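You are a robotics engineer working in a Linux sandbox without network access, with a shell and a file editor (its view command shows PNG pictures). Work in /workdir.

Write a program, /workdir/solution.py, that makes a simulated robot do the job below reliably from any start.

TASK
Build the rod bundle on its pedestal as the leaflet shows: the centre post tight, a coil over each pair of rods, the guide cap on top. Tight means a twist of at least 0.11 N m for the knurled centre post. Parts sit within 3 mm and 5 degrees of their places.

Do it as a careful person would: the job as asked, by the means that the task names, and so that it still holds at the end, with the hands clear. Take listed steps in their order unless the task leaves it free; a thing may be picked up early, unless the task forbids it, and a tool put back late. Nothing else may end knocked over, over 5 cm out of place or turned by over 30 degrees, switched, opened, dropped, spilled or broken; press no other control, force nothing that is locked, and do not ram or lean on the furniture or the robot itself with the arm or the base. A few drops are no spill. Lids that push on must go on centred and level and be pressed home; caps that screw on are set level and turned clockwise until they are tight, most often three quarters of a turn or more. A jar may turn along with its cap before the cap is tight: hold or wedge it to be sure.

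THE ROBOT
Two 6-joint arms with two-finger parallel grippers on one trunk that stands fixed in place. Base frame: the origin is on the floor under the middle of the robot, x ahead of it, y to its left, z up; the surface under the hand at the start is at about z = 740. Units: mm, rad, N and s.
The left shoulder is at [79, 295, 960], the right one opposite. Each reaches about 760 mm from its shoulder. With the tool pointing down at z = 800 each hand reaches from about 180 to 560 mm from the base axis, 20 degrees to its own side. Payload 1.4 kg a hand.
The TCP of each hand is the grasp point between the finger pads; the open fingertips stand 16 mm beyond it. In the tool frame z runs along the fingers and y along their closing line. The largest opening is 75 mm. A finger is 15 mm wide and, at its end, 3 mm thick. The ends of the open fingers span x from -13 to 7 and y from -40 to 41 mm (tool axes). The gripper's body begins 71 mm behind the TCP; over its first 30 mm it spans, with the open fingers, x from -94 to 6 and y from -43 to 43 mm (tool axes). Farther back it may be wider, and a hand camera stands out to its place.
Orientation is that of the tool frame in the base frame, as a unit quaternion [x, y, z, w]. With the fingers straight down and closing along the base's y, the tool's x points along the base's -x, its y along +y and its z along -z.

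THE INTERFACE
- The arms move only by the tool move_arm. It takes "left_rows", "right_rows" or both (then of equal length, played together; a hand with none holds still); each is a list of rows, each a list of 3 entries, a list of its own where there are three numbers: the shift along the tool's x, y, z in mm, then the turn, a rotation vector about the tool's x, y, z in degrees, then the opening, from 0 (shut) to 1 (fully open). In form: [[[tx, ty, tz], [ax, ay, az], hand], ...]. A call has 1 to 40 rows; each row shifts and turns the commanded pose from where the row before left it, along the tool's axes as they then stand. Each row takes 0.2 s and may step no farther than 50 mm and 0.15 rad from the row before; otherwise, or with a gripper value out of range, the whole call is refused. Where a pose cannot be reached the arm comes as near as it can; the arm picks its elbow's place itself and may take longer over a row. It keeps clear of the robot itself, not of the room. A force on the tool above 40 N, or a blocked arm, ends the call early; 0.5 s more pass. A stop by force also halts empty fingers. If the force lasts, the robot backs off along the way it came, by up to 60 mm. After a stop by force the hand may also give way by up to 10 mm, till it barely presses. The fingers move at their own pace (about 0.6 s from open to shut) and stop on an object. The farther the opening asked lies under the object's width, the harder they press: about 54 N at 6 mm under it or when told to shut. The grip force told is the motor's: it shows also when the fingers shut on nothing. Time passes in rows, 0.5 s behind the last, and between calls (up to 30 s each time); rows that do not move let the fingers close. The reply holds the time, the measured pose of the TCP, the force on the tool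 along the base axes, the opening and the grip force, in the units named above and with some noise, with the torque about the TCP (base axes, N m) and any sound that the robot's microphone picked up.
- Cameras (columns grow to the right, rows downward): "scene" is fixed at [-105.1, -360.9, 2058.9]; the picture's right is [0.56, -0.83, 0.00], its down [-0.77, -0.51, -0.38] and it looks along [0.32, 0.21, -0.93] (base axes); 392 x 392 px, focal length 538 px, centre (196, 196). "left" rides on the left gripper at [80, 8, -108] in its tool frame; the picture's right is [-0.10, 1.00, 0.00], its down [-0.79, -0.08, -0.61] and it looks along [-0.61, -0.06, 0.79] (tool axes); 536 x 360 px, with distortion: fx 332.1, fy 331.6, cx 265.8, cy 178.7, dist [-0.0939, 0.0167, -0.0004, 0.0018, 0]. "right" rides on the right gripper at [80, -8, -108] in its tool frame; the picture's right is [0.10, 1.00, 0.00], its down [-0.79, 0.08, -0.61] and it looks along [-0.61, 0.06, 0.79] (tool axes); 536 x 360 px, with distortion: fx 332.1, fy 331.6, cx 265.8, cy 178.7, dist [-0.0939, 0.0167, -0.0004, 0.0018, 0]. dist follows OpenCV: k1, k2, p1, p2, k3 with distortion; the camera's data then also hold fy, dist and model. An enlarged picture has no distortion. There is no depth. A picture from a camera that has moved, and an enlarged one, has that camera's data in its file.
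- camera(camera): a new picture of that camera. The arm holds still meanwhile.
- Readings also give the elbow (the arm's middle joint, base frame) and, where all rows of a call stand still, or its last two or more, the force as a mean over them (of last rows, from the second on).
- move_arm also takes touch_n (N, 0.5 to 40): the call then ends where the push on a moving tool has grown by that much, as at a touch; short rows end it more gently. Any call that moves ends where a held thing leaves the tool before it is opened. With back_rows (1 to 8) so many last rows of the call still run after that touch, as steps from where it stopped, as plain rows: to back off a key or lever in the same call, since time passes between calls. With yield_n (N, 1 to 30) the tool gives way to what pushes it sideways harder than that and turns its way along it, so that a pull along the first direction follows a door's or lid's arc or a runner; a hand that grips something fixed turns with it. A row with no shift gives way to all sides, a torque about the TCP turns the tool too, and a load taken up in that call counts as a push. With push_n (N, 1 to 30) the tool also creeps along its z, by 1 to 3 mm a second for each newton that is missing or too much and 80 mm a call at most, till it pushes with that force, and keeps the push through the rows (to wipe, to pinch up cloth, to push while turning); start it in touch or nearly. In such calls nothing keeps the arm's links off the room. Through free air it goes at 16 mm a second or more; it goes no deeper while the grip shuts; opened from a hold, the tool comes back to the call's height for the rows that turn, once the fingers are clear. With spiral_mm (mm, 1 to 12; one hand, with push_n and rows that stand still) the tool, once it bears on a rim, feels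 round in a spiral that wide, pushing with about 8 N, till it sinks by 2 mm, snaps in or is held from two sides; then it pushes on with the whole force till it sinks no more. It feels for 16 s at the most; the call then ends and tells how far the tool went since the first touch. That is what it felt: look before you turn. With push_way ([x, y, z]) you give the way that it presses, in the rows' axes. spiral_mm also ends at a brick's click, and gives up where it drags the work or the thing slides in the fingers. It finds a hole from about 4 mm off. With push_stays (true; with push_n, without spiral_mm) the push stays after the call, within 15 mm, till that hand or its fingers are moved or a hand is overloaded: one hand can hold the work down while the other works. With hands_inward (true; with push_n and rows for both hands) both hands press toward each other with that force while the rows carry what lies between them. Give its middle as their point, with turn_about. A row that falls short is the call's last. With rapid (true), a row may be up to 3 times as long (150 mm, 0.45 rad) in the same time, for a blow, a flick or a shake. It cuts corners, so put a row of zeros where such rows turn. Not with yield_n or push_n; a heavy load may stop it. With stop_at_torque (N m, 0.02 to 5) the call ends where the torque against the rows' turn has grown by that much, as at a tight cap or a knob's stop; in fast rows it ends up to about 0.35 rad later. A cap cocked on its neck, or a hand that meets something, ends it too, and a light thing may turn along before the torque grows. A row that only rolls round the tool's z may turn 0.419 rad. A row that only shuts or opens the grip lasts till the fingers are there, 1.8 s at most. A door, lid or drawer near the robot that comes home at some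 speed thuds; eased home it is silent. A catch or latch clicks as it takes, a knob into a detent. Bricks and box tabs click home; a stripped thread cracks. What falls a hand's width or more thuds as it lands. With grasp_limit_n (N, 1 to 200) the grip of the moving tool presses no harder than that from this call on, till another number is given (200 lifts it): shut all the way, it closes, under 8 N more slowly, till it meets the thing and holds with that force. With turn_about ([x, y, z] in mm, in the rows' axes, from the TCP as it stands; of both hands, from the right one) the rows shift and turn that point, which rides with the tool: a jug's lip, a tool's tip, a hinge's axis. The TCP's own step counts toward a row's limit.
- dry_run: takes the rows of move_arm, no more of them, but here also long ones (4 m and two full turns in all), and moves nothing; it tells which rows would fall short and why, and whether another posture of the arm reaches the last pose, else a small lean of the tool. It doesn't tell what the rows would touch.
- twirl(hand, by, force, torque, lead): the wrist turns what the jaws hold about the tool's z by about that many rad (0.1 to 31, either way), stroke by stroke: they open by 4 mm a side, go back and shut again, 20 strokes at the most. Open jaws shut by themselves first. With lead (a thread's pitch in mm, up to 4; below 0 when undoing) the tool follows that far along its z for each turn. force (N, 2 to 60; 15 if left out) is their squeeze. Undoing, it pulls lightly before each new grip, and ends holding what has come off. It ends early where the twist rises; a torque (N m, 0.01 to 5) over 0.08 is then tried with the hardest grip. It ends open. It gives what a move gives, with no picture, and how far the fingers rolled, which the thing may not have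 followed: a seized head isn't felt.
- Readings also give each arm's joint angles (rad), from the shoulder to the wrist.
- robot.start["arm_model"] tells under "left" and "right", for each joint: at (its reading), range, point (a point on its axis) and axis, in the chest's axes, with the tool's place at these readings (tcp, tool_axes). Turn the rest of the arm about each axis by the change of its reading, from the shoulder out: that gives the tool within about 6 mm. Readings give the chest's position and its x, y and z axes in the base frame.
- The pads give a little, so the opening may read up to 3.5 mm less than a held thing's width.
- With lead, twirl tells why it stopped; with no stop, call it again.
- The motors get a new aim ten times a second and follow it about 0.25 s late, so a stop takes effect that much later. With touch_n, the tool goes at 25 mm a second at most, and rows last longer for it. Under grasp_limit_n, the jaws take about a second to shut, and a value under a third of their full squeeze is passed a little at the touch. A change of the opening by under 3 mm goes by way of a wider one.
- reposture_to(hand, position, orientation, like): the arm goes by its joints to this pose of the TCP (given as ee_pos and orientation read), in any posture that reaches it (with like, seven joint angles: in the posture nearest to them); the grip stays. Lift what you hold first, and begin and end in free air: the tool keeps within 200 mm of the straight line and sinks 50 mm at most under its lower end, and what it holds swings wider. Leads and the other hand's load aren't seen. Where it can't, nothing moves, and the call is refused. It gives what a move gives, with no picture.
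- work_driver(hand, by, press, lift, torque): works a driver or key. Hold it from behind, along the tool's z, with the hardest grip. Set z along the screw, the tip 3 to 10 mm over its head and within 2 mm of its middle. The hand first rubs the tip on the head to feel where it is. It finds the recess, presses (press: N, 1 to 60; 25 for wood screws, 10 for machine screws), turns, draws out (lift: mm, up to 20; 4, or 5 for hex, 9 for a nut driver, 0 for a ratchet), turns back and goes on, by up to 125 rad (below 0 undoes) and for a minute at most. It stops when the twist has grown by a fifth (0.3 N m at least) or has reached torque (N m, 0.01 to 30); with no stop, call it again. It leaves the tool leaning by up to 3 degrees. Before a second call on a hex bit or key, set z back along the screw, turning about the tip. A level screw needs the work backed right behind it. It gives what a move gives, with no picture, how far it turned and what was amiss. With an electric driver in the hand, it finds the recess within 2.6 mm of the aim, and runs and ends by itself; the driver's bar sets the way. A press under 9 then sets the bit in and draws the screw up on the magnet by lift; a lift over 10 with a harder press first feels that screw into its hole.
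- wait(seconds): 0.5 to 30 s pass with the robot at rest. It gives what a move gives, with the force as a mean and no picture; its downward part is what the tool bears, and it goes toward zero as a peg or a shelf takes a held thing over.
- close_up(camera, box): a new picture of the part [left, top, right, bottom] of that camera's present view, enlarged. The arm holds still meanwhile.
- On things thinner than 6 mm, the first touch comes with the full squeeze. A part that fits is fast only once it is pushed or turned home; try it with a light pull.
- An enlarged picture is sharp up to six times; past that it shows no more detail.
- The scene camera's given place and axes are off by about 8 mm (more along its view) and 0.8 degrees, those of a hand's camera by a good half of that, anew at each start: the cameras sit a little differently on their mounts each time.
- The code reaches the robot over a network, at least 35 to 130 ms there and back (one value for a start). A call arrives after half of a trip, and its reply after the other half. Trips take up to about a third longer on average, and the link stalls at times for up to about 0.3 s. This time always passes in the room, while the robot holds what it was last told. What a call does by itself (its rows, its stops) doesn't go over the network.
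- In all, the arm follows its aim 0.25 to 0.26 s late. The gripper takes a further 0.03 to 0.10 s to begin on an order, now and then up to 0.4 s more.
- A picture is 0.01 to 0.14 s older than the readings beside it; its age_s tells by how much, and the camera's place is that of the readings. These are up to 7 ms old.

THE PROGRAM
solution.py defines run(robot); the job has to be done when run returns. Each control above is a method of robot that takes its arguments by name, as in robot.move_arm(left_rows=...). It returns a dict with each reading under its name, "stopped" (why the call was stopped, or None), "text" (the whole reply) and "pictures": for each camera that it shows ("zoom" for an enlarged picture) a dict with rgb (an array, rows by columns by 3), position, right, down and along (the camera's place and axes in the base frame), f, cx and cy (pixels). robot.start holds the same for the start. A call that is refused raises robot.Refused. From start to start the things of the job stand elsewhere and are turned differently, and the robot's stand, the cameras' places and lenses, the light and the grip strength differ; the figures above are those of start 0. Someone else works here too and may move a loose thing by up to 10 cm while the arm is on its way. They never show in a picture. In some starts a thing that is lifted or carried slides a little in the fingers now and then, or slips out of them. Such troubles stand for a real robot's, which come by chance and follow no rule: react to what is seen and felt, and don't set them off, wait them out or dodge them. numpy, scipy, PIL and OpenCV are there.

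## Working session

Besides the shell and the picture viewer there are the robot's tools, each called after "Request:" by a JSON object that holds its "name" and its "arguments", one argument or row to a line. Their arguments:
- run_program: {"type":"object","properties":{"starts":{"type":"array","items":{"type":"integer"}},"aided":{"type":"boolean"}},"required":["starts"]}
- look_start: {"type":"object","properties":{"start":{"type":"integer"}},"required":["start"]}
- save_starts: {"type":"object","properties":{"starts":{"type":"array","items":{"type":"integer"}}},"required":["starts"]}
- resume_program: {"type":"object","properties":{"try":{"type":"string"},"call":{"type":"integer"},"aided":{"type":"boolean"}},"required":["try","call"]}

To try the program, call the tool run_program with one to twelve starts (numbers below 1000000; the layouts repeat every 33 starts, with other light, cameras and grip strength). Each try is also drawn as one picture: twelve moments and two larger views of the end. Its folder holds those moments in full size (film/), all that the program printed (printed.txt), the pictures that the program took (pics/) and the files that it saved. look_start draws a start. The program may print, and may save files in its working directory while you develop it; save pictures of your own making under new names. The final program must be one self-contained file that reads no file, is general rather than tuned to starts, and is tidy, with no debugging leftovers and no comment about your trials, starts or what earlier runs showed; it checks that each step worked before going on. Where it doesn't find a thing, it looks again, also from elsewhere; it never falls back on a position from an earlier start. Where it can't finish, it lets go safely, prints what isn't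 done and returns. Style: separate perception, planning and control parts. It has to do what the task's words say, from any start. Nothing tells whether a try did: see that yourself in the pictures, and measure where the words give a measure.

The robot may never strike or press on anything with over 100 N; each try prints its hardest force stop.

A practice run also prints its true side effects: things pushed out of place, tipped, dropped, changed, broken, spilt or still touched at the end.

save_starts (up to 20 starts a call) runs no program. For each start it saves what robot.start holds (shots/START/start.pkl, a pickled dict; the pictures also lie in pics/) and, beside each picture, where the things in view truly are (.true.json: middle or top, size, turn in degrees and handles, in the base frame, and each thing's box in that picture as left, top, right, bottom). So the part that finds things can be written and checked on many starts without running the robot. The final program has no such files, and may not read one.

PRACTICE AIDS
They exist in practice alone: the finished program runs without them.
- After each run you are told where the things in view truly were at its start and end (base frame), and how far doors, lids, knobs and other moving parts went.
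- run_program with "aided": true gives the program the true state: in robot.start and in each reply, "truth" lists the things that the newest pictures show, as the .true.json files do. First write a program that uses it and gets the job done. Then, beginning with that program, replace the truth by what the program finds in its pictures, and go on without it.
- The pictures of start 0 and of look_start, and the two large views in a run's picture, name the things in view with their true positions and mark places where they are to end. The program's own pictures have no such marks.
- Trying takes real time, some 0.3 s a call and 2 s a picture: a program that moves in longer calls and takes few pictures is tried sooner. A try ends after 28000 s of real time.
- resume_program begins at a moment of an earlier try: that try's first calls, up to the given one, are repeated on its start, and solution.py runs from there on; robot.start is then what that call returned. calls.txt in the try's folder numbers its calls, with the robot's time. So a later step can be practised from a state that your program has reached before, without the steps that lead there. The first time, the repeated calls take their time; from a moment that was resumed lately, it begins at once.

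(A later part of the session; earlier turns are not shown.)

```bash
cd /workdir && cat src/e_finding.py
```

```text
# =====================================================================================
# Perception: finding the things, and where the hands truly are
# =====================================================================================
def colour_features(image):
    """Red and blue against green, and brightness, all as logarithms."""
    logs = np.log(image + 2)
    return logs[..., 0] - logs[..., 1], logs[..., 2] - logs[..., 1], logs.mean(-1)


class Palette:
    """Tells colours apart relative to the green table, as each camera has a cast of its own."""

    def __init__(self, views):
        red, blue, light = colour_features(np.vstack([view.image for view in views]))
        green = (red > -0.5) & (red < -0.12) & (blue > -0.3) & (blue < 0) & (light > 3.5)
        self.red, self.blue, self.light = (np.median(feature[green]) for feature in (red, blue, light))

    def masks(self, view):
        red, blue, light = colour_features(view.image)
        red, blue = red - self.red, blue - self.blue
        table = (np.hypot(red, blue) < 0.09) & (view.hidden == 0)
        light = light - (np.percentile(light[table], 70) if table.mean() > 0.03 else self.light)
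        copper = (red > 0.47) & (blue < -0.1)
        cream = (red > 0.17) & (red < 0.4) & (blue > -0.16) & (blue < 0.03) & (light > -0.25)
        near_copper = cv2.dilate(np.uint8(copper), np.ones((5, 5), np.uint8)) > 0
        masks = {"table": table, "copper": copper, "cream": cream, "blue": blue > 0.7,
                 "brass": (red > 0.15) & (blue < -0.16) & ~near_copper,
                 "white": (red > 0.12) & (blue > 0.04) & (blue < 0.25) & (light > -0.4),
                 "black": (red > 0.08) & (blue > 0.03) & (blue < 0.36) & (light < -0.55)}
        return {name: mask & (view.hidden == 0) for name, mask in masks.items()}


def blob_places(view, mask, shape):
    """Middles of the patches of a mask that have about the size of this shape."""
    mask = cv2.morphologyEx(np.uint8(mask), cv2.MORPH_CLOSE, np.ones((3, 3), np.uint8))
    mask = cv2.morphologyEx(mask, cv2.MORPH_OPEN, np.ones((3, 3), np.uint8))
    _, _, stats, centres = cv2.connectedComponentsWithStats(mask)
    stand = shape.standing(shape.postures[0], TABLE_Z)
    places = []
    for area, centre in zip(stats[1:, cv2.CC_STAT_AREA], centres[1:]):
        place = view.at_height(centre, apply(stand, shape.middle)[2])
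        if area > 12 and distance(place, view.eye) < 750:
            expected = view.silhouette(Thing(shape, shift(place * (1, 1, 0)) @ stand).pieces()).sum()
            if 0.2 * expected < area < 3.5 * expected:
                places.append(place)
    return places


def outline_guesses(view, mask, shape, place, stands):
    """Poses over the origin, each moved to where its outline covers the mask best near a place.

    Gives those poses, how much they cover, and what share of their outline that is."""
    likely = np.where(view.hidden, 0, np.where(mask, 1, -0.7))
    patch, likely = view.patch(likely, place, 2.2 * shape.size, 110)
    guesses = []
    for stand in stands:
        height = apply(stand, shape.middle)[2]
        middle = patch.at_height((55, 55), height)
        outline = patch.silhouette(Thing(shape, shift(middle * (1, 1, 0)) @ stand).pieces())
        cover = cv2.matchTemplate(likely, np.float32(outline[20:90, 20:90]), cv2.TM_CCORR)
        _, best, _, corner = cv2.minMaxLoc(cover)
        middle = patch.at_height(np.add(corner, 35), height)
        guesses.append((shift(middle * (1, 1, 0)) @ stand, best, best / max(outline.sum(), 1)))
    return [np.array(column) for column in zip(*guesses)]


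def best_spin(view, fit):
    """A fit in that turn about its axis which shows the small marks best."""
    turned = [fit.pose @ turn("z", spin * DEG) for spin in fit.shape.spins]
    return max((fit_edges(view, Thing(fit.shape, T, spread(T, 1.5, (3, 3, 8), T))) for T in turned),
               key=lambda other: other.score) if len(turned) > 1 else fit


def recognise(view, mask, shape, place, postures, floors, tries=4):
    """The best fit of a shape near a place; its score is for both edges and colour."""
    stands = [shape.standing(posture, floor) for posture in postures for floor in floors]
    poses, covers, shares = outline_guesses(view, mask, shape, place, stands)
    order = np.argsort(-covers)[:tries]
    if shares[order[0]] < 0.1:
        return None
    fits = [fit_edges(view, Thing(shape, T, spread(T, (4, 4, 3 + len(floors)), 6))) for T in poses[order]]
    best = best_spin(view, fits[np.argmax([fit.score for fit in fits] + covers[order] / covers.max())])
    outline = (view.silhouette(best.pieces()) > 0) & (view.hidden == 0)
    best.score *= min(1.0, mask[outline].sum() / (0.45 * outline.sum() + 1))
    return best


def fit_in_all(views, thing):
    """A thing fitted to several views in turn, with the mean of their scores."""
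    fits = [thing]
    for view in views * 2:
        fits.append(refit(view, fits[-1], 0.7, 0.5))
    fits = fits[-len(views):]
    return replace(fits[-1], score=np.mean([fit.score for fit in fits]), found=sum(fit.found for fit in fits))


def recognise_anyhow(views, shape, place):
    """The best fit of a shape near a place, in any posture and at any height, from views with their masks."""
    heights = place[2] + np.arange(-30, 31, 4.0)
    around = np.stack(grid(*[np.linspace(-0.7, 0.7, 25) * shape.size] * 2, heights - place[2]), -1) + place
    inside = np.all([view.lookup(masks[shape.colour] | (view.hidden > 0), view.project(around), True)
                     for view, masks in views], axis=0)
    inside &= np.any([view.lookup(masks[shape.colour], view.project(around)) for view, masks in views], axis=0)
    if not inside.any():
        return None
    middle = np.median(around[inside], axis=0)
    stands = rise(middle[2]) @ shape.any_postures @ shift(-shape.middle)
    guesses = [outline_guesses(view, masks[shape.colour] & (view.hidden == 0), shape, middle, stands) for view, masks in views]
    order = np.argsort(-sum(covers / max(covers.max(), 1) for _, covers, _ in guesses))[:16]
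    views = [view for view, _ in views]
    starts = [best_spin(views[0], fit_edges(views[0], Thing(shape, T, spread(T, 5, 10)))) for T in guesses[0][0][order]]
    return max((fit_in_all(views, start) for start in starts), key=merit)


def find_fingertips(view, opening):
    """How far the fingers are shifted from where the camera's given place would have them."""
    shape = Fingertips(opening)
    edges = shape.edges(view.eye)
    shifts = shift(np.stack(grid(*[np.arange(-18, 18.1, 1.5)] * 3), -1))
    light = colour_features(view.image)[2]
    contrast = sum(side * view.lookup(light, view.project(apply(shifts, edges[:, :3] + side * edges[:, 3:6])))
                   for side in (1, -1))
    T = shifts[np.argmax(contrast.clip(-0.5, 0.5).mean(1))]
    return fit_edges(view, Thing(shape, T, spread(T, 3, 0.01)))


def find_leaflet(views):
    """The leaflet's pose from pairs of a view and its masks: white within its border, table around it."""
    half, along = LEAFLET.WIDTH / 2, np.linspace(-0.9, 0.9, 13) * LEAFLET.WIDTH / 2
    heights = np.linspace(15, 200, 7)

    def border(gap):
        front = np.c_[0 * along - gap, along, 0 * along] if gap > 0 else LEAFLET.sheet(along, 0 * along - gap)
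        return np.vstack([front, LEAFLET.sheet(*grid((-half - gap, half + gap), heights))])

    best = np.array([600.0, 0, 0])
    for steps, counts, gap in (((12, 20, 5 * DEG), (18, 15, 3), 14), ((3, 4, 1.25 * DEG), (6, 7, 4), 5)):
        x, y, yaw = grid(*[b + s * np.arange(-n, n + 1) for b, s, n in zip(best, steps, counts)])
        poses = shift(np.c_[x, y, 0 * x + TABLE_Z]) @ turn("z", yaw)
        inner, outer = apply(poses, border(-gap)), apply(poses, border(gap))
        votes = sum((view.lookup(masks["white"], view.project(inner)) & view.lookup(masks["table"], view.project(outer)))
                    .sum(1) for view, masks in views)
        winners = votes >= 0.95 * votes.max()
        best = np.array([x[winners].mean(), y[winners].mean(), yaw[winners].mean()])
    return Thing(LEAFLET, shift((best[0], best[1], TABLE_Z)) @ turn("z", best[2]), fitted=True)


def table_bounds(views):
    """The least and greatest x and y at which the table is seen."""
    points = []
    for view, masks in views:
        solid = cv2.erode(np.uint8(masks["table"]), np.ones((7, 7), np.uint8))
        points.append(view.at_height(np.argwhere(solid[::3, ::3])[:, ::-1] * 3, TABLE_Z))
    return np.percentile(np.vstack(points)[:, :2], (0.1, 99.9), axis=0)


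def bare_spots(views):
    """Places on the table, each with the radius within which nothing but table was seen."""
    x, y = np.arange(150, 700, 10), np.arange(-600, 600, 10)
    cells = np.stack(grid(x, y, [TABLE_Z]), -1)
    bare = np.any([view.lookup(masks["table"], view.project(cells)) for view, masks in views], axis=0)
    room = cv2.distanceTransform(np.pad(np.uint8(bare).reshape(len(x), -1), 1), cv2.DIST_L2, 5)[1:-1, 1:-1]
    return np.c_[cells, 10 * room.ravel()][bare]


def update_stock(scene, views, shape, upset=False):
    """Brings the loose things of one kind up to date with wide views, given as pairs with their masks."""
    alike = (PEDESTAL, COLLAR) if shape is COLLAR or not upset else ()
    backdrop = [box_corners(*scene.SHELF)] + [piece for thing in scene.things for piece in thing.pieces()
                                              if thing.fitted and thing.shape in (LEAFLET, shape, *alike)]
    views = [(view.without(backdrop, 4), masks) for view, masks in views]
    places, near = [], 12 + shape.size / 4
    for view, masks in views:
        mask = masks[shape.colour] & (view.hidden == 0)
        places += [(view, mask, place) for place in blob_places(view, mask, shape) if scene.on_table(place)]
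    for thing in scene.loose(shape):
        in_view = any(distance(view.eye, thing.middle) < 450 and view.shows(apply(thing.pose, shape.corners)).all()
                      for view, _ in views)
        if in_view and not thing.inspected and all(distance(place[:2], thing.middle[:2]) > near for *_, place in places):
            scene.things.remove(thing)
    places.sort(key=lambda entry: -entry[0].shows(circle(shape.size / 2, entry[2], 12)).mean()
                + distance(entry[0].eye, entry[2]) / 1000)
    tried = []
    for view, mask, place in places:
        known = [thing for thing in scene.loose(shape) if distance(place[:2], thing.middle[:2]) < near]
        if any(thing.score > 0.7 and thing.found > 45 for thing in known) or sum(distance(place, old) < near for old in tried) > 1:
            continue
        tried.append(place)
        postures, floors = (shape.all_postures, scene.floors(shape, place)) if upset else (shape.postures, scene.floors())
        fit = recognise(view, mask, shape, place, postures, floors, 3)
        if fit and fit.score > (0.25 if upset else 0.35) + 0.12 * scene.letdowns(fit):
            rivals = [fit] + [thing for thing in scene.loose(shape) if distance(fit.middle, thing.middle) < near]
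            scene.things = [thing for thing in scene.things if thing not in rivals]
            scene.things.append(max(rivals, key=merit))
    for thing in sorted(scene.loose(shape), key=merit):
        if scene.missing(shape) < 0:
            scene.things.remove(thing)


def racked_rods(rack, places=RACK.PLACES):
    poses = [shift(apply(rack.pose, place - UP * RACK.DEPTH)) for place in places]
    return [Thing(ROD, T, spread(T, 0.7, (1.5, 1.5, 0.1))) for T in poses]


def find_rack(scene, view, masks, near, places):
    """The rack near a point: cream within the border of its top, and a blue nose over each of these places."""
    noses = places + UP * (ROD.BLUE - RACK.DEPTH)
    cream = masks["cream"] & (view.silhouette(scene.fitted(PEDESTAL)[0].pieces()) == 0)
    others = [thing for thing in scene.things if scene.holder(thing).shape is not RACK]
    to_blue = cv2.distanceTransform(np.uint8(~masks["blue"]), cv2.DIST_L2, 3) / view.scale(near + 100 * UP)

    def ranked(T, steps, counts, gap):
        x, y, yaw = grid(*[step * np.arange(-n, n + 1) for step, n in zip(steps, counts)])
        poses = T @ shift(np.c_[x, y, 0 * x]) @ turn("z", yaw * DEG)
        inner, outer, under = (view.lookup(cream, view.project(apply(poses, points))) for points in
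                               (RACK.border(-gap), RACK.border(gap), RACK.border(gap) - 2 * UP * RACK.HALF))
        nose_gaps = view.lookup(to_blue, view.project(apply(poses, noses)), 99)
        return poses[np.argsort(-(inner & ~(outer & under)).sum(1) - 3 * np.exp(-(nose_gaps / gap) ** 2).sum(1))]

    rough, fits = ranked(shift(np.r_[near[:2], RACK.TOP]), (9, 9, 8), (13, 13, 22), 9), []
    for _ in range(4):
        T = ranked(rough[0], (2, 2, 1.5), (6, 6, 5), 2.5)[0]
        rough = rough[distance(apply(rough, RACK.PLACES[:1])[:, 0], apply(rough[0], RACK.PLACES[0])) > 15]
        rack = Thing(RACK, T, spread(T, (4, 4, 2), (0.4, 0.4, 2)))
        rack = fit_edges(view.among(others + racked_rods(rack, places)), rack)
        seen = [view.lookup(to_blue, view.project(nose), 99) < 3 for nose in apply(rack.pose, noses) if view.shows(nose)]
        fits.append(replace(rack, score=rack.score * np.mean([True] + seen)))
    return max(fits, key=merit)


def spot_rack(scene, views):
    """The full rack, from the wide view that shows it best."""
    backdrop = [piece for thing in scene.things if thing.fitted for piece in thing.pieces()]
    best = Thing(RACK, np.eye(4))
    for view, masks in views:
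        for place in blob_places(view, masks["cream"] & (view.without(backdrop, 4).hidden == 0), RACK):
            if scene.on_table(place) and merit(best) < 65:
                best = max(best, find_rack(scene, view, masks, place, RACK.PLACES), key=merit)
    return best


def bar_likeness(view):
    """For each pixel, from 0 to 1, how clearly it lies on a bar about as wide as a rod: a dark one or a less green one."""
    size = int(4.5 * ROD.RADIUS * view.scale(view.at_height(view.centre, TABLE_Z))) | 1
    disc = cv2.getStructuringElement(cv2.MORPH_ELLIPSE, (size, size))
    red, _, light = colour_features(view.image)
    dark, ground = cv2.morphologyEx(light, cv2.MORPH_BLACKHAT, disc), cv2.morphologyEx(red, cv2.MORPH_OPEN, disc)
    bar = np.where(ground < -0.12, (red - ground) / 0.16, dark / 0.3)
    return np.clip(bar - 0.2, 0, 1) * (view.hidden == 0)


def trace_rod(scene, views, pixel):
    """The rod whose nose the first view shows at a pixel, along whichever way all views show a bar."""
    view, postures = views[0][0], all_ways(steepest=120, step=3)
    ray, poses = view.rays(pixel), []
    for floor in [TABLE_Z] + scene.floors(ROD, view.at_height(pixel, TABLE_Z)):
        height = floor + ROD.RADIUS + np.maximum(*np.outer((ROD.BLUE, ROD.BLUE - ROD.LENGTH), postures[:, 2, 2]))
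        poses.append(shift(view.eye + np.outer((height - view.eye[2]) / ray[2], ray)) @ postures @ rise(-ROD.BLUE))
    poses = np.vstack(poses)
    body, beyond, nose = (apply(poses, np.outer(heights, UP)) for heights in (np.arange(3, 96, 6), (-7, -12, -17), [ROD.BLUE]))
    votes = 1.5 * (abs(poses[:, 2, 2]) < 0.01)
    for other, masks in views:
        slack = np.ones((1 if other is view else int(5 * other.scale(nose[0, 0])) | 1,) * 2, np.uint8)
        bars, blue = cv2.dilate(bar_likeness(other), slack), cv2.dilate(np.uint8(masks["blue"]), slack)
        votes += (other.lookup(bars, other.project(body)).sum(1) - other.lookup(bars, other.project(beyond)).sum(1)
                  + 4 * other.lookup(blue, other.project(nose))[:, 0]) * (1 if other is view else 0.6)
    fits = [fit_edges(view, Thing(ROD, T, spread(T, 2, (2, 2, 0.1), T @ rise(ROD.BLUE))))
            for T in poses[np.argsort(-votes)[:5]]]
    return max(fits, key=merit)


def stray_noses(scene, view, masks, known):
    """The pixels at which a view shows a blue nose that isn't one of these rods'."""
    hidden = [box_corners(*scene.SHELF), *scene.fitted(LEAFLET)[0].pieces()]
    hidden += [apply(rod.pose, np.vstack([circle(8, UP * z, 8) for z in (ROD.NOSE - 3, ROD.LENGTH + 3)])) for rod in known]
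    blue = cv2.morphologyEx(np.uint8(masks["blue"]), cv2.MORPH_CLOSE, np.ones((3, 3), np.uint8))
    _, _, stats, centres = cv2.connectedComponentsWithStats(blue * (view.without(hidden, 3).hidden == 0))
    places = view.at_height(centres, TABLE_Z)
    return [centre for area, centre, place in zip(stats[1:, cv2.CC_STAT_AREA], centres[1:], places[1:])
            if scene.on_table(place) and 25 < area / view.scale(place) ** 2 < 400]


def update_rods(scene, views):
    """Adds the missing rods that wide views show: standing in the rack, or strayed."""
    for rod in racked_rods(scene.loose(RACK)[0]):
        nose = apply(rod.pose, UP * ROD.BLUE)
        votes = [view.lookup(masks["blue"], view.project(circle(2, nose, 6))).any()
                 for view, masks in views if view.shows(nose)]
        if (scene.missing(ROD) > 0 and len(votes) > 1 and all(votes)
                and all(distance(other.middle, rod.middle) > 15 for other in scene.loose(ROD))):
            scene.things.append(rod)
    for first, (view, masks) in enumerate(views):
        fits = [trace_rod(scene, views[first:] + views[:first], pixel)
                for pixel in stray_noses(scene, view, masks, scene.loose(ROD) + scene.fitted(ROD))[:3]]
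        for fit in sorted(fits, key=merit, reverse=True)[:max(scene.missing(ROD), 0)]:
            if fit.score > 0.6 + 0.1 * scene.letdowns(fit) and fit.found > 35:
                scene.things.append(fit)


def pinched(shape, T, frame):
    """A part that was at T in the tool's frame, once the pads have squared and centred it."""
    point = apply(frame, PAD)
    T = turned_about(T, aligning(T[:3, 2], T[:3, 2] * (1, 0, 1)), apply(T, point))
    T = shift(-apply(T, point) * (0, 1, 0)) @ T
    return Thing(shape, T, spread(T, (1.5, 0.5, 1.0), (1.0, 2.5, 2.5), shift(PAD)))


def nose_slide(view, blue, T):
    """How far a rod that was at T has slid along itself, going by where its blue nose is seen."""
    heights, slides = np.arange(92.5, 126), np.arange(-25.0, 13)
    radii = np.interp(heights, (ROD.TAPER, ROD.LENGTH), (ROD.RADIUS, ROD.TIP))
    facing = unit(apply(inverse(T), view.eye) * (1, 1, 0))
    P = apply(T @ rise(slides), np.outer(radii, facing) + np.outer(heights, UP))
    seen, nose = view.lookup(blue, view.project(P)), (heights > ROD.NOSE) & (heights < ROD.LENGTH)
    votes = np.where(nose, 2 * seen - view.shows(P), -seen).sum(1)
    best = np.argmax(votes)
    return slides[best] if votes[best] > max(votes[abs(slides) < 2].max() + 2, 6) else 0.0


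def fit_held(view, masks, tool, held):
    """The part in a hand, in the tool's frame.  Where it isn't as before, it is sought slid and swung."""
    T = tool @ held.pose
    loose = spread(T, (2, 0.5, 2), (1, 4, 3), tool @ shift(PAD))
    slid = nose_slide(view, masks["blue"], T) if held.shape is ROD else 0.0
    T = T @ rise(slid)
    best = fit_edges(view, Thing(held.shape, T, loose if slid else held.cov + loose / 50))
    slides = (0,) if held.shape is ROD else range(-15, 16, 5)
    for enough, gain, slides, swings in ((0.93, 6, (0,), (0,)), (0.7, 15, slides, range(-30, 31, 6))):
        if best.score < enough:
            starts = [turned_about(T @ rise(float(slide)), twist(np.r_[0, 0, 0, tool[:3, 1] * swing * DEG]), apply(tool, PAD))
                      for slide, swing in zip(*grid(slides, swings))]
            fit = max((fit_edges(view, Thing(held.shape, start, loose)) for start in starts), key=merit)
            fit = fit_edges(view, Thing(held.shape, fit.pose, loose))
            if merit(fit) > merit(best) + gain:
                best = fit
    return replace(best, pose=inverse(tool) @ best.pose)


def fit_swung(view, tool, held):
    """A held rod, in the tool's frame, that has swung about the pads by an unknown angle toward the upright."""
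    T, pad = tool @ held.pose, apply(tool, PAD)
    way = np.sign(np.cross(T[:3, 2], UP) @ tool[:3, 1]) * tool[:3, 1]
    starts = [turned_about(T, twist(np.r_[0, 0, 0, way * swing * DEG]), pad) for swing in range(0, 110, 3)]
    best = max((fit_edges(view, Thing(ROD, start, spread(start, (2, 0.5, 1.5), (1, 2, 1), tool @ shift(PAD))))
                for start in starts), key=lambda fit: fit.score * min(fit.found, 30))
    return replace(best, pose=inverse(tool) @ best.pose)


def shows_foot(view, T):
    """Whether the lower end of a rod at T is to be seen, and so isn't in a hole."""
    edges = visible_edges(view, ROD, T)
    edges = edges[edges[:, 2] == 0]
    if len(edges) < 6:
        return False
    edges[:, 6:] = BRIGHTER
    found, normal, weight = match_edges(view, T, edges, 2)
    error = ((found - view.project(apply(T, edges[:, :3]))) * normal).sum(1)
    return np.mean((weight > 0.9) & (abs(error) < 1.5)) > 0.7


def with_foot_at(T, foot):
    """The pose of a held rod, swung and slid in the pads so that its lower end is at a point."""
    swung = turned_about(T, aligning(T[:3, 3] - PAD, foot - PAD), PAD)
    return pose(swung[:3, :3], foot)


@dataclass
class Sighting:
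    """The pedestal as fitted in the frame of a tool, and the joint angles at the time."""

    kinematics: Kinematics
    joints: np.ndarray
    pedestal: Thing


def calibrate(sightings):
    """Fits the errors of the arms so that all sightings agree on a level pedestal; gives that pedestal."""
    groups = []
    first = sightings[0].kinematics.tool(sightings[0].joints) @ sightings[0].pedestal.pose
    start = np.r_[first[:2, 3], np.arctan2(first[1, 0], first[0, 0])]
    for kinematics in {sighting.kinematics: None for sighting in sightings}:
        own = [sighting for sighting in sightings if sighting.kinematics is kinematics]
        q = np.array([sighting.joints for sighting in own])
        seen, weights = [], []
        for sighting, tool in zip(own, kinematics.tool(q)):
            T = sighting.pedestal.pose
            quarter = QUARTERS[np.argmax((tool @ T @ QUARTERS)[:, :3, 0] @ first[:3, 0])]
            cov = sighting.pedestal.cov + spread(T, 0.35, 0.12)
            seen.append((T, inverse(quarter)))
            weights.append(np.linalg.cholesky(np.linalg.inv(cov)).T)
        groups.append((kinematics, q, kinematics.gravity_torque(q), *np.swapaxes(seen, 0, 1), np.array(weights)))

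    def pedestal_pose(x):
        return shift((x[0], x[1], TABLE_Z + PEDESTAL.HEIGHT)) @ turn("z", x[2])

    def residuals(x):
        parts = [x[3:]]
        for (kinematics, q, torque, seen, quarters, weights), errors in zip(groups, x[3:].reshape(-1, 24)):
            kinematics.errors = errors * kinematics.ERROR_SIZE
            miss = untwist(inverse(kinematics.tool(q, torque) @ seen) @ pedestal_pose(x) @ quarters)
            miss = np.einsum("nij,nj->ni", weights, miss)
            parts.append((miss / (1 + (miss ** 2).sum(1, keepdims=True) / 25) ** 0.25).ravel())
        return np.concatenate(parts)

    x = least_squares(residuals, np.r_[start, np.zeros(24 * len(groups))], x_scale="jac").x
    misfit = np.sqrt(np.mean(residuals(x)[len(x) - 3:] ** 2))
    return Thing(PEDESTAL, pedestal_pose(x), spread(pedestal_pose(x), 0.3, 0.1), 1 / max(misfit, 1), fitted=True)
```

```bash
cd /workdir && sed -n 1,330p src/f_planning.py
```

```text
# =====================================================================================
# Planning
# =====================================================================================
class Setback(Exception):
    """A step didn't go as planned; it may be tried again."""


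class Scene:
    """What is known to be in the way."""

    SHELF = np.array([0.0, 0.0, 826.0]), np.array([165.0, 440.0, 36.0])  # the plate that the arms stand on
    MOUNT = (60.0, 300.0), 68.0, 1010.0  # the left arm's foot on it: place, radius, top
    FAR = 40.0  # greater gaps than this aren't told apart

    def __init__(self):
        self.things = []
        self.bounds = np.array([(-np.inf, -np.inf), (np.inf, np.inf)])
        self.spots = np.zeros((0, 4))
        self.gone = []  # things that weren't there at a closer look

    def loose(self, shape):
        return [thing for thing in self.things if thing.shape is shape and not thing.fitted]

    def fitted(self, shape):
        return [thing for thing in self.things if thing.shape is shape and thing.fitted]

    @property
    def bases(self):
        """The things whose poses are so well known that a camera's pose may be taken from them."""
        return [thing for thing in self.fitted(PEDESTAL) + self.fitted(COLLAR) if thing.score]

    def missing(self, shape):
        return shape.count - sum(thing.shape is shape for thing in self.things)

    def rods_in(self, rack):
        return [rod for rod in self.loose(ROD) if rack.shape is RACK and rack.distance(apply(rod.pose, 8 * UP)) < 0]

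    def holder(self, part):
        """The rack for a rod that stands in it, else the part itself."""
        return next((rack for rack in self.loose(RACK) if part in self.rods_in(rack)), part)

    def places_taken(self, rack):
        feet = [apply(inverse(rack.pose), rod.pose[:3, 3]) for rod in self.rods_in(rack)]
        return RACK.PLACES[np.array([np.argmin(distance(RACK.PLACES, foot)) for foot in feet], int)]

    def move_rack(self, rack, seen):
        """Takes over a new fit of the rack; the rods in it go along."""
        for rod, moved in zip(self.rods_in(rack), racked_rods(seen, self.places_taken(rack))):
            rod.pose, rod.cov, rod.inspected = moved.pose, moved.cov, True
        rack.pose, rack.cov = seen.pose, seen.cov

    def forget(self, thing):
        self.gone.append(thing)
        self.things.remove(thing)

    def distrust(self, thing):
        """A thing wasn't seen as expected.  It is to be inspected anew; the second time, it is forgotten."""
        for other in [thing, *self.rods_in(self.holder(thing))]:
            other.inspected = False
        if self.letdowns(thing):
            self.things.remove(thing)
        self.gone.append(replace(thing))

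    def letdowns(self, thing):
        """How often a closer look has found no such thing at this place."""
        return sum(old.shape is thing.shape and distance(old.middle, thing.middle) < 20 for old in self.gone)

    def floors(self, shape=None, point=None):
        """Heights of what a thing may lie on: the table or a board, and the tops of what stands near a point."""
        floors = [TABLE_Z + 4]
        for thing in self.things if shape else ():
            if distance(point[:2], thing.pose[:2, 3]) < thing.shape.size / 2 and thing.shape is not shape:
                if thing.shape in (PEDESTAL, RACK, COLLAR):
                    floors.append(thing.pose[2, 3])
                elif thing.shape is ROD and shape is CAP:
                    floors.append(thing.top[2])
        return sorted({2.0 * round(floor / 2) for floor in floors})

    def on_table(self, point):
        return np.all((point[:2] > self.bounds[0] + (5, 50)) & (point[:2] < np.minimum(self.bounds[1] - 20, 850)))

    def body_distance(self, P):
        """Distance to the room that the robot keeps free around itself."""
        (x, y), radius, top = self.MOUNT
        feet = joined_distance(np.hypot(P[:, 0] - x, abs(P[:, 1]) - y) - radius, P[:, 2] - top)
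        return np.minimum(box_distance(P, *self.SHELF) - 8, feet)

    def gap_to_things(self, spheres, ignore=()):
        """The least gap to anything but the table, for each set of spheres (..., n, 4).  Its sides count as walls."""
        centres, radii = spheres.reshape(-1, 4)[:, :3], spheres[..., 3].ravel()
        low, high = np.array(centres.T - radii, order="C"), np.array(centres.T + radii, order="C")
        gaps = np.minimum(np.minimum(self.bounds[1, 1] - high[1], low[1] - self.bounds[0, 1]), self.FAR)
        solids = [(apply(thing.pose, thing.shape.corners), thing.distance) for thing in self.things if thing not in ignore]
        for corners, gap in solids + [(box_corners(self.SHELF[0], self.SHELF[1] + (8, 8, 150)), self.body_distance)]:
            near = np.flatnonzero(low[2] < corners[:, 2].max() + self.FAR)
            for axis in (1, 0):
                near = near[(low[axis, near] < corners[:, axis].max() + self.FAR)
                            & (high[axis, near] > corners[:, axis].min() - self.FAR)]
            if len(near):
                gaps[near] = np.minimum(gaps[near], gap(centres[near]) - radii[near])
        return gaps.reshape(spheres.shape[:-1]).min(-1)

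    def unhidden(self, view, target):
        """The view, with the things that may stand in front of a target counted as hidden."""
        reach, height = distance(view.eye, target.middle), target.middle[2]
        return view.without([piece for thing in self.things if thing is not target
                             for piece in thing.pieces()
                             if distance(view.eye, piece).min() < reach and piece[:, 2].max() > height + 1
                             and apply(inverse(view.camera), piece)[:, 2].min() > 20])


def gap_to_table(spheres):
    """The big spheres also keep over the flat things that lie on the table."""
    radii = spheres[..., 3]
    return (spheres[..., 2] - TABLE_Z - radii - np.where(radii > 10, 15, 0)).min(-1)


def carried(T, spheres):
    """Spheres (n, 4) at each of the poses T."""
    centres = apply(T, spheres[:, :3])
    return np.concatenate([centres, np.broadcast_to(spheres[:, 3:], centres.shape[:-1] + (1,))], -1)


def hand_spheres(arm, q, opening, load=None):
    """Spheres for the hand, the forearm and a load (a thing in the tool's frame) at joint angles q."""
    spheres = arm.gripper.spheres(opening)
    if load is not None:
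        spheres = np.vstack([spheres, load.shape.spheres(load.pose)])
    return np.concatenate([carried(arm.kinematics.tool(q), spheres), arm_spheres(arm.kinematics, q)], -2)


def hand_clearance(scene, arm, q, opening=0.0):
    """The room that a hand has on its way.  It keeps well over the table, where things may have been moved."""
    spheres = hand_spheres(arm, q, max(opening, arm.opening, arm.width), arm.held)
    return np.minimum(scene.gap_to_things(spheres), 0.3 * gap_to_table(spheres))


def height_to_clear(scene, arm, opening):
    """How far a hand has to rise to be free of things, also while its fingers go to another opening."""
    heights = np.arange(0, 131, 10.0)
    q = arm.kinematics.joints(rise(heights) @ arm.tool)
    gaps = np.min([scene.gap_to_things(hand_spheres(arm, q, wide, arm.held))
                   for wide in np.linspace(arm.width, opening, 5)], axis=0)
    in_reach = np.cumprod((arm.kinematics.margin(q) > 0.03) | (heights == 0))
    return heights[np.argmax(np.where(in_reach, np.minimum(gaps, 3), -np.inf))]


def joint_line(kinematics, a, b, step, angle=0.13):
    """Joint angles from a to b, so dense that the tool shifts by at most step and turns by at most angle."""
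    tools = kinematics.ideal_tool(np.linspace(a, b, 9))
    moves = untwist(inverse(tools[:-1]) @ tools[1:])
    need = 8 * max(np.linalg.norm(moves[:, :3], axis=1).max() / step, np.linalg.norm(moves[:, 3:], axis=1).max() / angle)
    return np.linspace(a, b, int(need) + 2)[1:]


def tool_line(kinematics, a, b, step):
    """Joint angles that take the tool straight from pose a to pose b."""
    move = untwist(inverse(a) @ b)
    count = int(max(np.linalg.norm(move[:3]) / step, np.linalg.norm(move[3:]) / 0.1)) + 1
    return kinematics.joints(a @ twist(np.outer(np.arange(1, count + 1) / count, move)))


def plan_route(scene, arm, goal, wanted=18.0):
    """Corners of a free route in joint space.  At each end it may go up, or first sideways and then up."""
    kinematics = arm.kinematics

    def gaps(q):
        return hand_clearance(scene, arm, q)

    def exits(q, floor):
        """Ways out of one end, as (length, joint angles along the way)."""
        tool, found = kinematics.tool(q), []
        for aside in np.vstack([np.zeros(3), circle(65, (0, 0, 0), 8)]):
            moved = shift(aside) @ tool
            path = np.vstack([q, tool_line(kinematics, tool, moved, 9), tool_line(kinematics, moved, rise(199.0) @ moved, 12.5)])
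            good = np.cumprod((kinematics.margin(path) > min(0.03, kinematics.margin(q))) & (gaps(path) > floor)).sum()
            for up in (0, 2, 4, 6, 9, 12, 16):
                if len(path) - 16 + up <= good:
                    found.append((1.5 * np.linalg.norm(aside) + 12.5 * up, path[:len(path) - 16 + up]))
        return found or [(0.0, q[None])]

    ends = [min(wanted, gap) for gap in gaps(np.array([arm.joints, goal]))]

    def shortfall(a, b, step):
        path = joint_line(kinematics, a, b, step, step / 120)
        places = kinematics.tool(path)[:, :3, 3]
        need = np.min([gap - 1.5 + 0.15 * distance(places, kinematics.tool(q)[:3, 3])
                       for gap, q in zip(ends, (arm.joints, goal))], axis=0)
        return (np.minimum(need, wanted) - gaps(path)).max()

    if shortfall(arm.joints, goal, 10) <= 0:
        return [goal[None]]
    pairs = [(a + b, out, into) for a, out in exits(arm.joints, ends[0] - 2.5) for b, into in exits(goal, ends[1] - 2.5)]
    pairs.sort(key=lambda pair: pair[0])
    best = (np.inf, None)
    for via in ([], [arm.raised((arm.joints[0] + goal[0]) / 2)]):
        for _, out, into in pairs[:40] + pairs[40::max(1, len(pairs) // 80)]:
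            corners = [out[-1], *via, into[-1]]
            if max(shortfall(a, b, 35) for a, b in zip(corners, corners[1:])) < best[0]:
                lack = max(shortfall(a, b, 10) for a, b in zip(corners, corners[1:]))
                best = min(best, (lack, [out, *[q[None] for q in via], into[-1:], into[::-1]]), key=lambda b: b[0])
                if lack <= 0:
                    return best[1]
    if best[0] > wanted - 6:
        raise Setback("no free route")
    return best[1]


def viewpoints(scene, arm, point, ranges, gap=25.0):
    """Joint angles from which the hand's camera sees a point past the fingers, and the ways it then looks."""
    kinematics = arm.kinematics
    heading = np.arctan2(*(point - kinematics.base)[1::-1])
    yaw, pitch, across, up, reach = grid(np.arange(-75, 76, 25), np.arange(-30, 41, 14), (-0.25, 0, 0.25),
                                         (-0.12, -0.3), ranges)
    hands = hand_down(heading + yaw * DEG, pitch * DEG)
    seen = apply(arm.mount, unit(np.c_[across, up, 1 + 0 * up]) * reach[:, None])
    tools = pose(hands[:, :3, :3], point - np.einsum("nij,nj->ni", hands[:, :3, :3], seen))
    q = kinematics.joints(tools)
    good = np.flatnonzero(kinematics.margin(q) > 0.12)
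    eyes = (tools[good] @ arm.mount)[:, :3, 3]
    sight = np.linspace(eyes, point, 16, axis=1)[:, :-3]
    open_view = scene.gap_to_things(np.concatenate([sight, 0 * sight[..., :1]], -1),
                                    [thing for thing in scene.things if thing.shape is not LEAFLET]) > 5
    good, eyes = good[open_view], eyes[open_view]
    free = np.concatenate([hand_clearance(scene, arm, part, Gripper.FULL) > gap for part in np.array_split(q[good], 8)])
    return q[good[free]], unit(point - eyes[free])


def spread_out(q, count):
    """So many of these joint angles, as unlike as can be, in the order of the wrist's roll."""
    if not len(q):
        return q
    scaled = q / (q.std(0) + 0.1)
    chosen = [int(np.argmax(distance(scaled, scaled.mean(0))))]
    while len(chosen) < min(count, len(q)):
        chosen.append(int(np.argmax(distance(scaled[:, None], scaled[chosen]).min(1))))
    return q[sorted(chosen, key=lambda i: q[i, 5])]


LIFT = 45.0    # the hand comes down on a part from this height, and lifts it as far
HOVER = 22.0   # the gap under a part when it is lined up with its seat
RELEASE = 6.0  # how much wider than a part the fingers open to let it go
STROKE_STEP = 7  # degrees between the poses of a stroke
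RELAY = 3.0    # the cost of setting a part down on its way
SWING = 85.0   # how much higher a rod is lifted for it to swing upright
RUN_UP = 7.0   # how far before a part the fingers come down to push it


@dataclass(eq=False)
class Seat:
    """Where a part is to go: a place in the frame of a base, or of the world where there is no base."""

    shape: Shape
    base: Thing
    place: np.ndarray
    entry: float = 0.0   # how far above the place the part first meets what it goes into or onto
    drops: tuple = (0,)  # how far it may be left to slide home by itself
    rods: tuple = ()     # the rods that it slides over
    part: Thing = None

    @property
    def pose(self):
        return self.place if self.base is None else self.base.pose @ self.place

    def height(self, part):
        """How far the underside of a part is above where it is to be."""
        return (apply(part.pose, self.shape.foot) - apply(self.pose, self.shape.foot))[2]

    @property
    def offset(self):
        """How far the part lies aside, along the seat's axes."""
        return apply(inverse(self.pose), self.part.pose[:3, 3]) * (1, 1, 0)

    @property
    def skew(self):
        """How far the part is turned about the upright."""
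        return untwist(inverse(self.pose) @ self.part.pose)[5]

    @property
    def measured(self):
        """Whether the part has been seen in the seat, and sharply enough to tell how it sits."""
        return self.part.score > 0 and (self.shape is not COIL or self.part.cov[5, 5] < (0.75 * DEG) ** 2)

    def doubt(self):
        """Forgets how the part was seen to sit."""
        self.part.pose = self.pose if self.shape.limits else self.part.pose
        self.part.cov, self.part.score = spread(self.pose, *self.shape.play, self.pose), 0.0

    def clear_height(self, drop):
        """How far above its place at the seat the hand goes when it has let go."""
        return max(self.entry + HOVER + 3, drop + LIFT)


def plan_seats(scene, arms, shape):
    """The seats for the parts of one kind, in the order in which they are best filled."""
    if shape is COLLAR:
        return [Seat(COLLAR, scene.fitted(PEDESTAL)[0], rise(PEDESTAL.SOCKET_HEIGHT + COLLAR.DISC), COLLAR.FOOT)]
    collar, rods = scene.fitted(COLLAR)[0], scene.fitted(ROD)
    tips, top = ROD.LENGTH - COLLAR.DEPTH, COLLAR.HUB + POST.LENGTH
    if shape is POST:
        return [Seat(POST, collar, rise(COLLAR.HUB + POST.THREAD), COLLAR.STUD - COLLAR.HUB - POST.THREAD)]
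    if shape is CAP:
        return [Seat(CAP, collar, rise(top + CAP.DISC), tips - top, rods=rods)]
    if shape is ROD:
        stock = np.mean([rod.middle for rod in scene.loose(ROD) or [collar]], axis=0)
        shoulder = min((arm.kinematics.base for arm in arms), key=lambda base: distance(base, stock))
        seats = [Seat(ROD, collar, shift(hole - UP * COLLAR.DEPTH), COLLAR.DEPTH, (0, 8)) for hole in HOLES]
        return sorted(seats, key=lambda seat: -distance(seat.pose[:3, 3], shoulder))
    seats = [Seat(COIL, collar, Q @ shift((PAIR_RADIUS, 0, COIL.HALF)), tips, range(0, 81, 8)) for Q in QUARTERS]
    for seat in seats:
        seat.rods = sorted(rods, key=lambda rod: distance(rod.middle, seat.pose[:3, 3]))[:2]
    return sorted(seats, key=lambda seat: seat.pose[:3, 3] @ (-1, 0.3, 0))


@dataclass
class Grasp:
    cost: float
    arm: "Arm"
    frame: np.ndarray  # of the tool, in the part's frame
    width: float
    opening: float


def working_costs(scene, arm, tools, heights, opening, part=None):
    """What it costs to work at each tool pose and straight above it; infinite without reach or room."""
    _, first, same = np.unique(np.rint(tools[:, :3] * (300, 300, 300, 3)).reshape(-1, 12) + 0.0, axis=0,
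                               return_index=True, return_inverse=True)
    tools, costs = tools[first], np.full(len(first), np.inf)
```

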